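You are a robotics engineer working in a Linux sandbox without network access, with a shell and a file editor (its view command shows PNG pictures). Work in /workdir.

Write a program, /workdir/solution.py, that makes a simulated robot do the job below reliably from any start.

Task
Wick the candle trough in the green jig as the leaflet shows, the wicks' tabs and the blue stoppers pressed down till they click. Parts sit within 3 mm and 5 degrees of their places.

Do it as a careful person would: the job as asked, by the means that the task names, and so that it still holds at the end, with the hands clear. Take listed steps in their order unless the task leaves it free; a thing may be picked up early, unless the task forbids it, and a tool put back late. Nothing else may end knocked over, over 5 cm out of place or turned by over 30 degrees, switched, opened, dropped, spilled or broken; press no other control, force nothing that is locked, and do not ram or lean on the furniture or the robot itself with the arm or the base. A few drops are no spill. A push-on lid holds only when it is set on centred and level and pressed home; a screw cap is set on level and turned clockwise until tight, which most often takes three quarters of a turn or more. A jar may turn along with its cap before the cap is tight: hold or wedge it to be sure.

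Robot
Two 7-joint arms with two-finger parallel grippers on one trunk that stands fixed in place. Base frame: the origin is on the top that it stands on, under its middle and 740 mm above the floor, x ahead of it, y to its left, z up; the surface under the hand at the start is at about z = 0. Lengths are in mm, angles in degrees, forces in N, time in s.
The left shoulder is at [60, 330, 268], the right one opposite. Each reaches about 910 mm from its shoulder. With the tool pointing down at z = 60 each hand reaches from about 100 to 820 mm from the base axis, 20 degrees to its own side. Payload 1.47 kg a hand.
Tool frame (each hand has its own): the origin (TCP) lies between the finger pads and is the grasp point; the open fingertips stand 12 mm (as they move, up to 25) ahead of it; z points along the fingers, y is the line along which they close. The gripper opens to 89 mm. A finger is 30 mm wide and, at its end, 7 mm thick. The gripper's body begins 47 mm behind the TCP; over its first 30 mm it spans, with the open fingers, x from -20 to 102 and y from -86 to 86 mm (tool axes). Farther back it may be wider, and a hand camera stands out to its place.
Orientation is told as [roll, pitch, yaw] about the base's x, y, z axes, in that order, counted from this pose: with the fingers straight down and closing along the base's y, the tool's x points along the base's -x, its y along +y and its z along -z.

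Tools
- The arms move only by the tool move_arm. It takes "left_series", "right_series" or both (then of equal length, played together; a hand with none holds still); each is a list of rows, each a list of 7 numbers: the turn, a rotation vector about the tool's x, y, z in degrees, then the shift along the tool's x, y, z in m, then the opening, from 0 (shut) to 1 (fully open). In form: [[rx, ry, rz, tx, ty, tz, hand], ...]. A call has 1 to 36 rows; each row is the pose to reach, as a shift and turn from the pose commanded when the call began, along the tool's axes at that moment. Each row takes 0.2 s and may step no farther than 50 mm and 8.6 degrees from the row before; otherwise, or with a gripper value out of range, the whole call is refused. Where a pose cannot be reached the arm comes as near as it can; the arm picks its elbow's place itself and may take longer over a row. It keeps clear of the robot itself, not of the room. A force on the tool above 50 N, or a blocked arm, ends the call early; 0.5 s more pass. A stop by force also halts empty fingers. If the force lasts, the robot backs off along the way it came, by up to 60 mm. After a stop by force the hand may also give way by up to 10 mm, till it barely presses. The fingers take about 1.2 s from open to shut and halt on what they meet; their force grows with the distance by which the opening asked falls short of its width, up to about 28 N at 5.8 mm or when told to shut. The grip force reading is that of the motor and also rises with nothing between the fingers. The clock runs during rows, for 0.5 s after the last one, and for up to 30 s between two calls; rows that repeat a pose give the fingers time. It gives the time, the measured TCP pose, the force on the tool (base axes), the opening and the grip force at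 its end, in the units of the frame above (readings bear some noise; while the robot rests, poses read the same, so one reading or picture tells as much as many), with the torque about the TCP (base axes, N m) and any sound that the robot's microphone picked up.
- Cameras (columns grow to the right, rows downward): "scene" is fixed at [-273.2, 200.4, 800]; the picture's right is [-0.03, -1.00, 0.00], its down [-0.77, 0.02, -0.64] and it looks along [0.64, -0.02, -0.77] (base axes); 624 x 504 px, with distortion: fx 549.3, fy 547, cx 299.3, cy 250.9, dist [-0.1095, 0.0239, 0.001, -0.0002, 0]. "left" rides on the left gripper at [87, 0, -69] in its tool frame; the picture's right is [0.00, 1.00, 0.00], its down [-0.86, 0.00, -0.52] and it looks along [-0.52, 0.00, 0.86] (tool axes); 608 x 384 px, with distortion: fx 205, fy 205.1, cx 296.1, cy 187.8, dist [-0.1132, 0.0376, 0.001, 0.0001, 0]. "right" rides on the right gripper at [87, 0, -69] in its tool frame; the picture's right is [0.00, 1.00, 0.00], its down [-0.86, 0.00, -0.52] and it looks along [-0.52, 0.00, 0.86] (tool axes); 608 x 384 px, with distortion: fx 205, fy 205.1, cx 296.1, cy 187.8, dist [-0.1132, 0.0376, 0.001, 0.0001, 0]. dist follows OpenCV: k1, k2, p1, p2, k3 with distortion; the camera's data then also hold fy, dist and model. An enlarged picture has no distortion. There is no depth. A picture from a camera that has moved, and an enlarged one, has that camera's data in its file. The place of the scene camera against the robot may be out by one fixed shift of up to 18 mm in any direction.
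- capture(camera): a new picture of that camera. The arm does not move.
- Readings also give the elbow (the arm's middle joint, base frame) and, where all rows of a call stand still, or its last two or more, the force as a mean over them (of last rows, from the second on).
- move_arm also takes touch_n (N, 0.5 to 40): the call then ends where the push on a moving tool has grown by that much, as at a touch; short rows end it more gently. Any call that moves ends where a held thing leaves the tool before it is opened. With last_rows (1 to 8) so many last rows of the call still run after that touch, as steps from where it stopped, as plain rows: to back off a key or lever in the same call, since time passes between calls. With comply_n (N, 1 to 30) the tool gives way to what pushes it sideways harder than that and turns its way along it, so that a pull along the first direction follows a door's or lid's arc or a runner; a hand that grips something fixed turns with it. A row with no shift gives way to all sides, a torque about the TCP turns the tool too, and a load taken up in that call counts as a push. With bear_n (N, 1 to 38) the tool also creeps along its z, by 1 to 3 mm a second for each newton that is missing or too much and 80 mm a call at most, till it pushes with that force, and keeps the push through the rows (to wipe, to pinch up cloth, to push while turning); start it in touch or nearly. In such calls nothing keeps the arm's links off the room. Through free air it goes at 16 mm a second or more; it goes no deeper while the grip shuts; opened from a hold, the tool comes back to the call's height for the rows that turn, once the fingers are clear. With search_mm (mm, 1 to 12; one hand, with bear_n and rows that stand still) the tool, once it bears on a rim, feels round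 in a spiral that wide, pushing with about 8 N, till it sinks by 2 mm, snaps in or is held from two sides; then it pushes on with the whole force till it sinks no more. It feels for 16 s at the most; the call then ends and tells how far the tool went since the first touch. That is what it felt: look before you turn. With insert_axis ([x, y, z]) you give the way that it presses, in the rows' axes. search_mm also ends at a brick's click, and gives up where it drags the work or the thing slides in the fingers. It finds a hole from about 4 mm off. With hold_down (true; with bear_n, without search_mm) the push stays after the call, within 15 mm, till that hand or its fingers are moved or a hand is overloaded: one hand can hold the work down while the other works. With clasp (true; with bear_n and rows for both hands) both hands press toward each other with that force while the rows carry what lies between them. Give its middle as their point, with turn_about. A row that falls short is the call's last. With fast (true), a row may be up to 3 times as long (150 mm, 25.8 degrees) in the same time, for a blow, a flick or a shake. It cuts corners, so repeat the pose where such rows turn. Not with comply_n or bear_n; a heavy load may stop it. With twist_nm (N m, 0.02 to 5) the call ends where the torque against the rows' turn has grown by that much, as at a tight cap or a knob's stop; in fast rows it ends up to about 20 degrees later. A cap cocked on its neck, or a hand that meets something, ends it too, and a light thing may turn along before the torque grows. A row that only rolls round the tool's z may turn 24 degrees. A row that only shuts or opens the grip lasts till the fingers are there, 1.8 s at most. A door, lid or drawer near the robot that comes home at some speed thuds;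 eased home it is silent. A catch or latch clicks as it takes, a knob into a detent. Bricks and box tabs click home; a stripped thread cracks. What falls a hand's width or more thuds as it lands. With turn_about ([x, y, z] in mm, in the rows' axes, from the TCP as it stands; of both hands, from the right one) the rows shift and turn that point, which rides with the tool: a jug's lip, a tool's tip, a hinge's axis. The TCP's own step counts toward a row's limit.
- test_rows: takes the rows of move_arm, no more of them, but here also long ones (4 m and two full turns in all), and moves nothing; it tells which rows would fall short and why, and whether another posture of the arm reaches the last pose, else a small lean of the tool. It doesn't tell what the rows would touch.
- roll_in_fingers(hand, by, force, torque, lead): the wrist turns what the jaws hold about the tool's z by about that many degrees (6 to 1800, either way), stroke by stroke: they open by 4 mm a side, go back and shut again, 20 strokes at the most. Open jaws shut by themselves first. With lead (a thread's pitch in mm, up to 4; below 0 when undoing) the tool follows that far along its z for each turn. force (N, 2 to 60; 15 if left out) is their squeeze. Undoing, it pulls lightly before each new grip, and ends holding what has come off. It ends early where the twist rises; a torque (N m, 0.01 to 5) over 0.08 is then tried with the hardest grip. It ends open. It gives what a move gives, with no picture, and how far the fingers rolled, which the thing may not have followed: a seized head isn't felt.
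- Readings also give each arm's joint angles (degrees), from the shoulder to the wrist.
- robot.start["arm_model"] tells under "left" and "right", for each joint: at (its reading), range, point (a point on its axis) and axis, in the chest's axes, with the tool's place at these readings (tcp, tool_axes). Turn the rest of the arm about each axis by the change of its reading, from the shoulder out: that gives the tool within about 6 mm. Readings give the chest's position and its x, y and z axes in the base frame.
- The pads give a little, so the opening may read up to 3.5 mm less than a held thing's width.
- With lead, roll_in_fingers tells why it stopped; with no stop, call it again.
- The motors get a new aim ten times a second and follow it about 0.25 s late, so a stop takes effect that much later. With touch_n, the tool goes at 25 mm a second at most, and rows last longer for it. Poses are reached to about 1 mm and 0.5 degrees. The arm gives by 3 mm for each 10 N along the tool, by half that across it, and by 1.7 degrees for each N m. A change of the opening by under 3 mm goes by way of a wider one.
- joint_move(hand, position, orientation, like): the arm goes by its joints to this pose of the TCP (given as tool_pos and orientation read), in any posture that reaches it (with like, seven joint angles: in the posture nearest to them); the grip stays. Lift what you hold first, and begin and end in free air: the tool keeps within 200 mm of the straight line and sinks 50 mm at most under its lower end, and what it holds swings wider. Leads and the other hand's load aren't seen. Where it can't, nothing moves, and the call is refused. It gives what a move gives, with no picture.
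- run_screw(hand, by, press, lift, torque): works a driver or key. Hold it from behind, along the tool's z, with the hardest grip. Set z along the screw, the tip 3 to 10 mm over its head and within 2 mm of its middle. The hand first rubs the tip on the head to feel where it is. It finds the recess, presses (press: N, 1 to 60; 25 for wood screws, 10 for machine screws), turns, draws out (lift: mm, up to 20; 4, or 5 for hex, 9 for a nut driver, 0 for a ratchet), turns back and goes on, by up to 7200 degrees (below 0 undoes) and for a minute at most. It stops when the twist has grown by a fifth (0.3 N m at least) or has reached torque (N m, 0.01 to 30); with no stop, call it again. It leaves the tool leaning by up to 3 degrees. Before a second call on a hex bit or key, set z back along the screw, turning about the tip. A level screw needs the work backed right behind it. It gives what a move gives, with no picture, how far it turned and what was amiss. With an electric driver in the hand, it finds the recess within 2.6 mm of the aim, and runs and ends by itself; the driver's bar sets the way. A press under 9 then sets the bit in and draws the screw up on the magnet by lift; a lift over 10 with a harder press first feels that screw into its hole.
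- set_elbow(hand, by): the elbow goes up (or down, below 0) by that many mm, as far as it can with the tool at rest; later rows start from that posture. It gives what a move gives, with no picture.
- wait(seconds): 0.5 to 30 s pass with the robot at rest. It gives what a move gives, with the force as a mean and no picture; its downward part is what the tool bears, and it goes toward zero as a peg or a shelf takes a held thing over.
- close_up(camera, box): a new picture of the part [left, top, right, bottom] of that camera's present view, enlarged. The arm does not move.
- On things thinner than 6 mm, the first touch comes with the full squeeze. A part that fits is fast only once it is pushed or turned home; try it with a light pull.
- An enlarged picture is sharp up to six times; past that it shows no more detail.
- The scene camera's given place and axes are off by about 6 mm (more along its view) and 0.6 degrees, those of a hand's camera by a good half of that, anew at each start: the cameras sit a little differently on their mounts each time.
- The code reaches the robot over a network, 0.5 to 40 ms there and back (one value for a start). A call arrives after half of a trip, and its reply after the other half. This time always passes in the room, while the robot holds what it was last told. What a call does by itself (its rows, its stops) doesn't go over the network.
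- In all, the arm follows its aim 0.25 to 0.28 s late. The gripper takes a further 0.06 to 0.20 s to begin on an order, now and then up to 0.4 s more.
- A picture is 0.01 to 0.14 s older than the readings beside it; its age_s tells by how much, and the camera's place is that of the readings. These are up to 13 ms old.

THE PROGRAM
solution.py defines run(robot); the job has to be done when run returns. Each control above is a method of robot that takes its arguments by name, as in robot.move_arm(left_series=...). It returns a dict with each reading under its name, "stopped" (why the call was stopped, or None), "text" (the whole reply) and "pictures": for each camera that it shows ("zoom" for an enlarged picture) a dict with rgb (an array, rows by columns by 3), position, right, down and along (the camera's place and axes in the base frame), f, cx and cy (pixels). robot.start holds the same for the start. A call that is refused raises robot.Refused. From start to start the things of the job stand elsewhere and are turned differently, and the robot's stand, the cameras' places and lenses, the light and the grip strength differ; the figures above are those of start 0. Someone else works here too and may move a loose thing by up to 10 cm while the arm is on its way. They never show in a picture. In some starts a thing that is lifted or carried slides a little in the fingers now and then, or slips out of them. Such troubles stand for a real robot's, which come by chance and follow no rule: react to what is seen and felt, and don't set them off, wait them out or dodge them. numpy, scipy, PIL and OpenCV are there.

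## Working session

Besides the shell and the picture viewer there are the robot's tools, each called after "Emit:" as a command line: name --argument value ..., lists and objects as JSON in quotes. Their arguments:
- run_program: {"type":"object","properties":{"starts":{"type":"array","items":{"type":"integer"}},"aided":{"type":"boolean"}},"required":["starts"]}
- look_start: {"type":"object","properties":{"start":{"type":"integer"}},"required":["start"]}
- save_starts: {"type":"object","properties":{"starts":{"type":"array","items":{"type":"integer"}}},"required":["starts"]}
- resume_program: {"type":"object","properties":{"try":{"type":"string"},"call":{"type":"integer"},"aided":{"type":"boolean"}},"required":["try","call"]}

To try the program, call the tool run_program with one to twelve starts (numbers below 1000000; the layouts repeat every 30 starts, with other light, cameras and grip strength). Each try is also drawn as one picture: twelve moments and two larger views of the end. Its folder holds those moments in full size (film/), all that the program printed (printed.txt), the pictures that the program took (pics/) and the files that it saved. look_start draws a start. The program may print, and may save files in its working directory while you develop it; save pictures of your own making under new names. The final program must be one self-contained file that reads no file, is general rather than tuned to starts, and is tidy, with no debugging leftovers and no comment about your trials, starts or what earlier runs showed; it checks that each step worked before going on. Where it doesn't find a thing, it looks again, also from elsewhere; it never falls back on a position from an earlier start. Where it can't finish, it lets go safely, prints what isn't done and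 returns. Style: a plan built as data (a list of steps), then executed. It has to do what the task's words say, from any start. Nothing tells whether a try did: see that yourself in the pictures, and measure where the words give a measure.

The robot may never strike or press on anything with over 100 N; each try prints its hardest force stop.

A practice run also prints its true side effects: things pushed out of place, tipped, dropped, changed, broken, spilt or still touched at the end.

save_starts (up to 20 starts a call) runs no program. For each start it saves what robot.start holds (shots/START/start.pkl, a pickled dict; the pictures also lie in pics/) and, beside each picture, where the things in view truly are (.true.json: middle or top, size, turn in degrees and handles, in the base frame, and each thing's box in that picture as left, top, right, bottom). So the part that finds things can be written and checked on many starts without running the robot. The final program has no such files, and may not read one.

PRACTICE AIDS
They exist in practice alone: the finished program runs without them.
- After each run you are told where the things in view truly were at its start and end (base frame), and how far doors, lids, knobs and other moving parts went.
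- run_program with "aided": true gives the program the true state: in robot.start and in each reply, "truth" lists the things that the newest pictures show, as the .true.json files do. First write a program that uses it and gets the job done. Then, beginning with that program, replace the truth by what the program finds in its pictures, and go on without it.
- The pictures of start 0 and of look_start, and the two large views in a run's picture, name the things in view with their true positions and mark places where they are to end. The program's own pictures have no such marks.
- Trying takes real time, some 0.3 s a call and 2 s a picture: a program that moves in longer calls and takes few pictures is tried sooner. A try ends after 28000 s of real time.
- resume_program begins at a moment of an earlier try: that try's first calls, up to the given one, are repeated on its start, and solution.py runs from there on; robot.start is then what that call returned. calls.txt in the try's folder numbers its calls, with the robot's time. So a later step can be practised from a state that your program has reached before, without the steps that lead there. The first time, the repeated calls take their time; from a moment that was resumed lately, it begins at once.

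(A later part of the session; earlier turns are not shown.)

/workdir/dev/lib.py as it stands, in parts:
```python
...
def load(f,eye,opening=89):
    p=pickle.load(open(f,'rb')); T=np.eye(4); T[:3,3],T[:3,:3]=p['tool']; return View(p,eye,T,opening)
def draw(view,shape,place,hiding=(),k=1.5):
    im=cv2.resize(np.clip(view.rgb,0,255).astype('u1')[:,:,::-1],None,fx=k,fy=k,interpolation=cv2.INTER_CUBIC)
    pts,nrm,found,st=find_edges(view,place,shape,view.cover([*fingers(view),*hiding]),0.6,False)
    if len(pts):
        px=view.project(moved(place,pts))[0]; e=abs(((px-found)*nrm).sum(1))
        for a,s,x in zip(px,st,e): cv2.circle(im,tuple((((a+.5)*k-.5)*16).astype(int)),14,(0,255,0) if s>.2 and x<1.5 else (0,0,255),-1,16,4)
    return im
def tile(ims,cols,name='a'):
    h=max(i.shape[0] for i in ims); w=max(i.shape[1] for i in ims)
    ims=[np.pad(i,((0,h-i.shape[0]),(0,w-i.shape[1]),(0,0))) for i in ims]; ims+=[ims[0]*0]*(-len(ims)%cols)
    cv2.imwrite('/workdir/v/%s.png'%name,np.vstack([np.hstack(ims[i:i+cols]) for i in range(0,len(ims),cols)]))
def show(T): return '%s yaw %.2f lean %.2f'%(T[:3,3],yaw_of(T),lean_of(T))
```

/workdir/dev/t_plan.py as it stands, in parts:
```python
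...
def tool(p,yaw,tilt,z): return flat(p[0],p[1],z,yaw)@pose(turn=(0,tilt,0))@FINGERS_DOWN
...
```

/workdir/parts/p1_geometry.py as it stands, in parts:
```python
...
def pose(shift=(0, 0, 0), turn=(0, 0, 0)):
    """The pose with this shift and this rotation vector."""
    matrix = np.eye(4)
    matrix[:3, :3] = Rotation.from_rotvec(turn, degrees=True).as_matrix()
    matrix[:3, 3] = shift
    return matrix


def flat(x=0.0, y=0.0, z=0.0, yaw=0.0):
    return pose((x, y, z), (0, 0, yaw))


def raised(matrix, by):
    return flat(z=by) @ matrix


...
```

View /workdir/v/a.png

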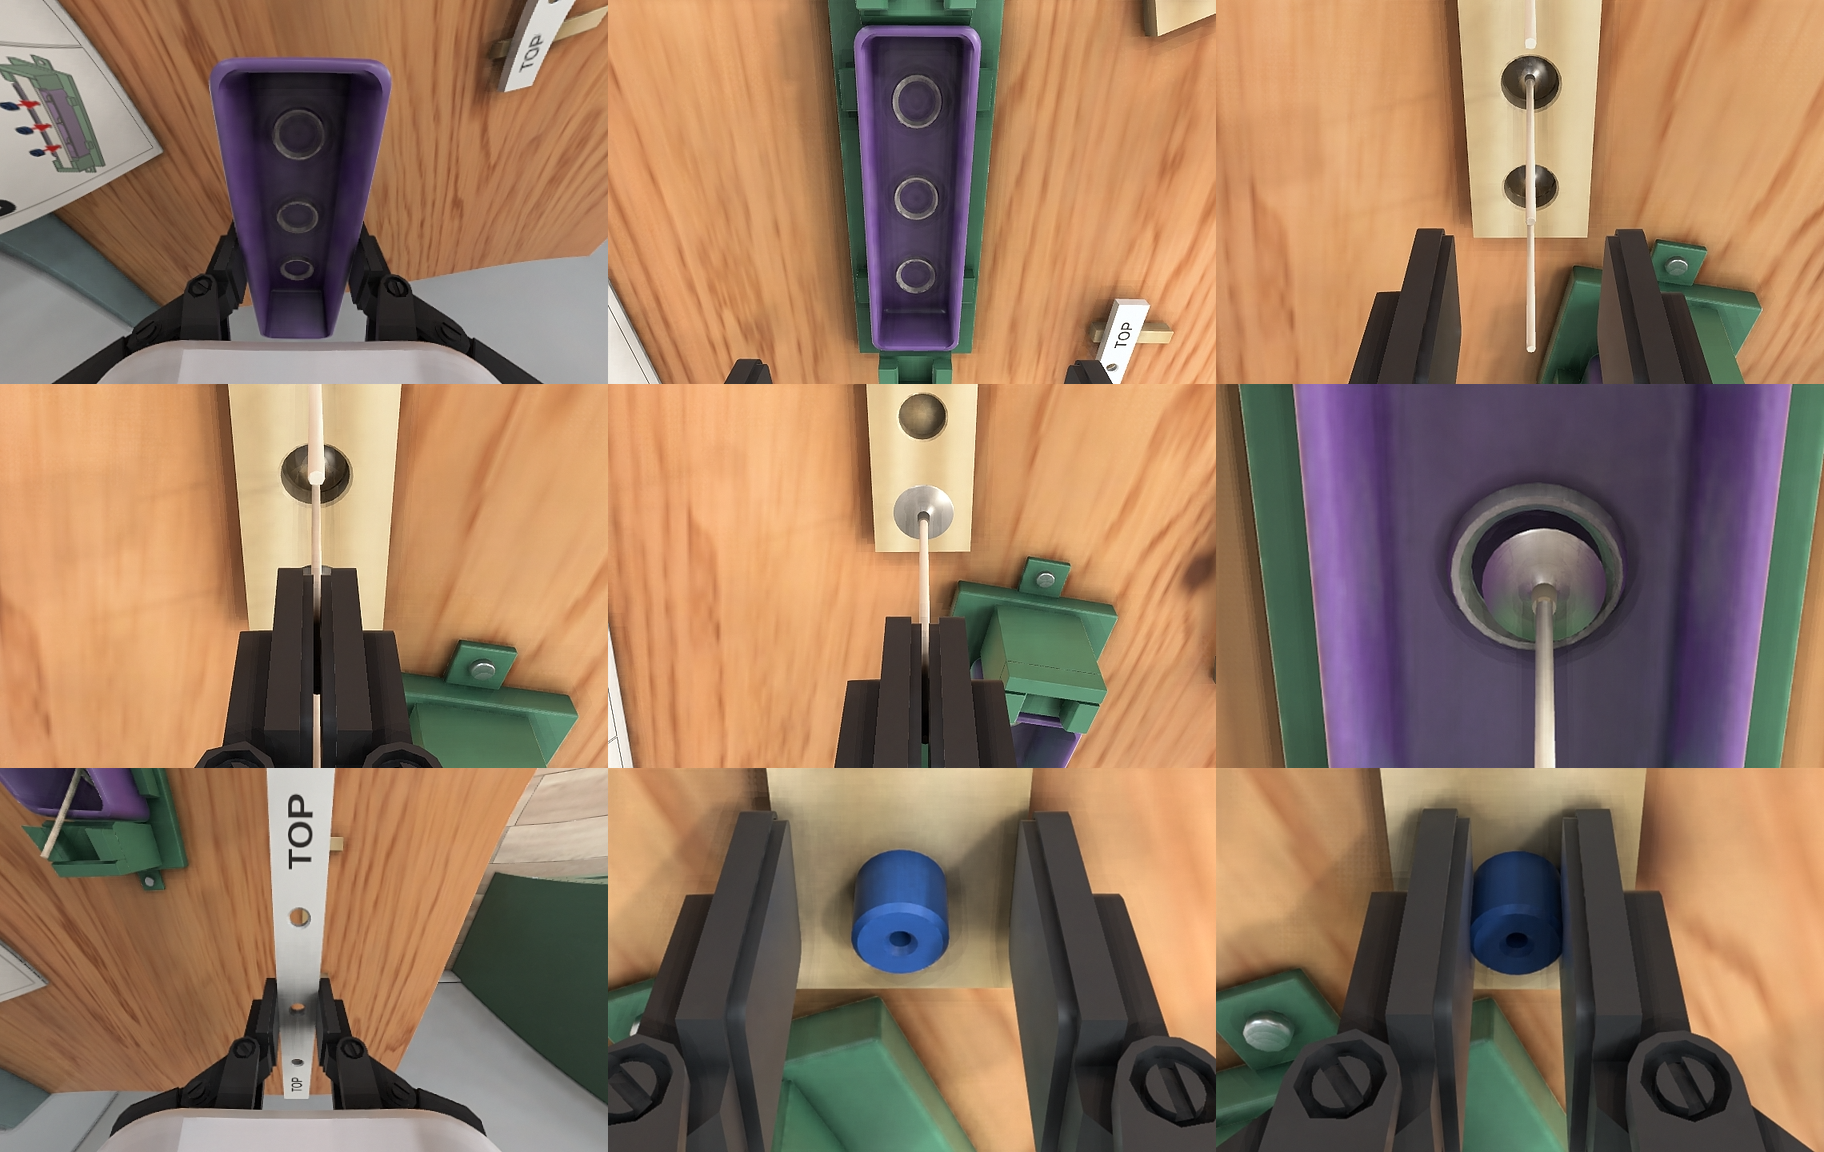

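```bash
cd /workdir && cat > dev/t_fit.py <<'E'
exec(open('/workdir/dev/lib.py').read())
D='runs/005_start5/'
eye=Eye(pickle.load(open(D+'j0_f.pkl','rb'))['rgb'])
c=np.load(D+'cal.npy'); eye.fix=pose(c[:3],c[3:6])
V=[load(D+'j%d_0.pkl'%i,eye) for i in range(9)]
for v in V:
    J,q=fit(SHAPES['jig'],flat(332,198,0,43),[v],play=(20,20,20,0,0,10)); print(show(J),'%.2f'%q,v.tool[:3,3],Rotation.from_matrix((v.tool@FINGERS_DOWN)[:3,:3]).as_euler('xyz',True).round())
J,q=fit(SHAPES['jig'],flat(332,198,0,43),V)
ims=[draw(V[2],SHAPES['jig'],J,k=1)]
def t(name,f,guess,op=89,play=FLAT,inhand=False,reach=12,D=D):
    v=load(D+f+'.pkl',eye,op); piv=None
    if inhand: piv=v.tool; guess=guess(v.tool)
    P,q=fit(SHAPES[name],guess,[v],play,reach,pivot=piv); print(f,name,show(P),'q %.2f'%q, (show(FINGERS_DOWN@inv(v.tool)@P) if inhand else '')); ims.append(draw(v,SHAPES[name],P,k=1)); return P
print(sorted(os.path.basename(f) for f in glob.glob(D+'[tbsw]*pkl')))
FREE=(20,20,20,0,0,10)
for f in('t9_0','t10_0'): t('trough',f,flat(600,380,0,-147),play=FREE)
for f in('b11_0','b12_0'): t('bar',f,flat(350,441,12,-133),play=FREE)
for f in('s13_0',): t('stopper holder',f,flat(135,171,0,-111),play=FREE); t('stopper',f,flat(133,172,14),play=(20,20,0,0,0,0))
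for f in('w15_0',): t('wick holder',f,flat(235,-8,0,-121),play=FREE)
D='runs/006_start5/'; H=(5,1,5,.5,5,.5)
t('trough','th_f',lambda T:T@FINGERS_DOWN@flat(3,0,-44),56,H,True,D=D)
t('trough','tp_z',raised(J,12),89,FREE,D=D)
for f in('w3_z','w4_z'): t('wick',f,lambda T:T@FINGERS_DOWN@flat(3,0,-96),2.5,H,True,D=D)
t('bar','bh_f',lambda T:T@FINGERS_DOWN@flat(3,0,-23),22,H,True,D='runs/007_start5/')
t('wick','w0_z',flat(255,25,6),30,(10,10,0,0,0,0),D=D)
eye=Eye(pickle.load(open('runs/008_start3/s1_f.pkl','rb'))['rgb'])
for f in('s1_z','s2_z'): t('stopper',f,lambda T:T@FINGERS_DOWN@flat(2,0,-26),15,H,True,D='runs/008_start3/')
tile(ims[:1]+ims[2:3]+ims[4:],3)
E
python dev/t_fit.py
```

```text
[326.16 203.28   0.02] yaw 45.05 lean 0.00 0.90 [367.1 188.2 197.4] [  0.   0. -40.]
[326.86 202.27  -1.04] yaw 45.11 lean 0.00 0.94 [254.8 283.7 169.6] [  0.  -0. -40.]
[326.48 203.45   0.16] yaw 45.06 lean 0.00 0.93 [354.7 216.6 192.6] [-0.  0.  5.]
[326.03 202.75   0.98] yaw 45.07 lean 0.00 0.99 [346.9 230.5 192. ] [ 0. -0. 50.]
[326.   202.48   0.6 ] yaw 45.06 lean 0.00 0.99 [267.1 134.2 170.5] [ 0. -0. 50.]
[326.89 202.91   0.08] yaw 45.07 lean 0.00 0.92 [333.7 234.4 191.7] [ 0.  0. 95.]
[326.75 203.     0.  ] yaw 45.05 lean 0.00 0.87 [302.6 241.4 197.3] [  0.   0. 140.]
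[326.65 203.03  -0.17] yaw 45.07 lean 0.00 0.99 [284.5 257.6 181.4] [  0.  15. 140.]
[326.6  202.85   0.19] yaw 45.02 lean 0.00 0.89 [315.5 213.  191.9] [   0.    0. -175.]
['b11_0.pkl', 'b11_1.pkl', 'b11_f.pkl', 'b12_0.pkl', 'b12_1.pkl', 'b12_f.pkl', 's13_0.pkl', 's13_1.pkl', 's13_f.pkl', 's14_0.pkl', 's14_1.pkl', 's14_f.pkl', 't10_0.pkl', 't10_1.pkl', 't10_f.pkl', 't9_0.pkl', 't9_1.pkl', 't9_f.pkl', 'w15_0.pkl', 'w15_1.pkl', 'w15_f.pkl', 'w16_0.pkl', 'w16_1.pkl', 'w16_f.pkl']
t9_0 trough [601.68 391.5   -9.21] yaw -150.23 lean 0.00 q 0.83 
t10_0 trough [604.83 387.71   1.62] yaw -150.31 lean 0.00 q 0.98 
b11_0 bar [352.59 447.58  13.65] yaw -136.16 lean 0.00 q 1.00 
b12_0 bar [353.32 448.43  12.42] yaw -136.18 lean 0.00 q 0.98 
s13_0 stopper holder [128.26 168.05  -7.89] yaw -114.16 lean 0.00 q 0.93 
s13_0 stopper [129.5  175.31  14.  ] yaw 0.00 lean 0.00 q 0.96 
w15_0 wick holder [230.18 -11.98  -0.11] yaw -123.43 lean 0.00 q 0.99 
th_f trough [603.71 387.11 106.55] yaw 29.74 lean 0.79 q 1.00 [ -0.8    0.43 -42.86] yaw -0.26 lean 0.67
tp_z trough [326.18 202.59  13.6 ] yaw 44.83 lean 0.00 q 1.00 
w3_z wick [229.61 -10.94 102.17] yaw 56.01 lean 1.13 q 0.81 [  0.21   0.75 -96.73] yaw 0.01 lean 0.94
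w4_z wick [324.72 203.49  23.83] yaw 45.42 lean 1.87 q 0.95 [ -0.28   0.99 -96.08] yaw 0.02 lean 2.05
bh_f bar [352.16 448.18 130.47] yaw 43.89 lean 0.52 q 0.88 [ -1.6    0.38 -20.73] yaw -0.21 lean 0.51
w0_z wick [255.8   27.92   6.  ] yaw 0.00 lean 0.00 q 0.73 
s1_z stopper [164.19 129.85  11.35] yaw 22.93 lean 1.06 q 0.92 [  3.23  -1.84 -28.45] yaw 0.03 lean 1.14
s2_z stopper [166.1  129.42 122.69] yaw 22.82 lean 1.61 q 0.92 [  3.05  -2.56 -28.12] yaw -0.09 lean 1.71
```

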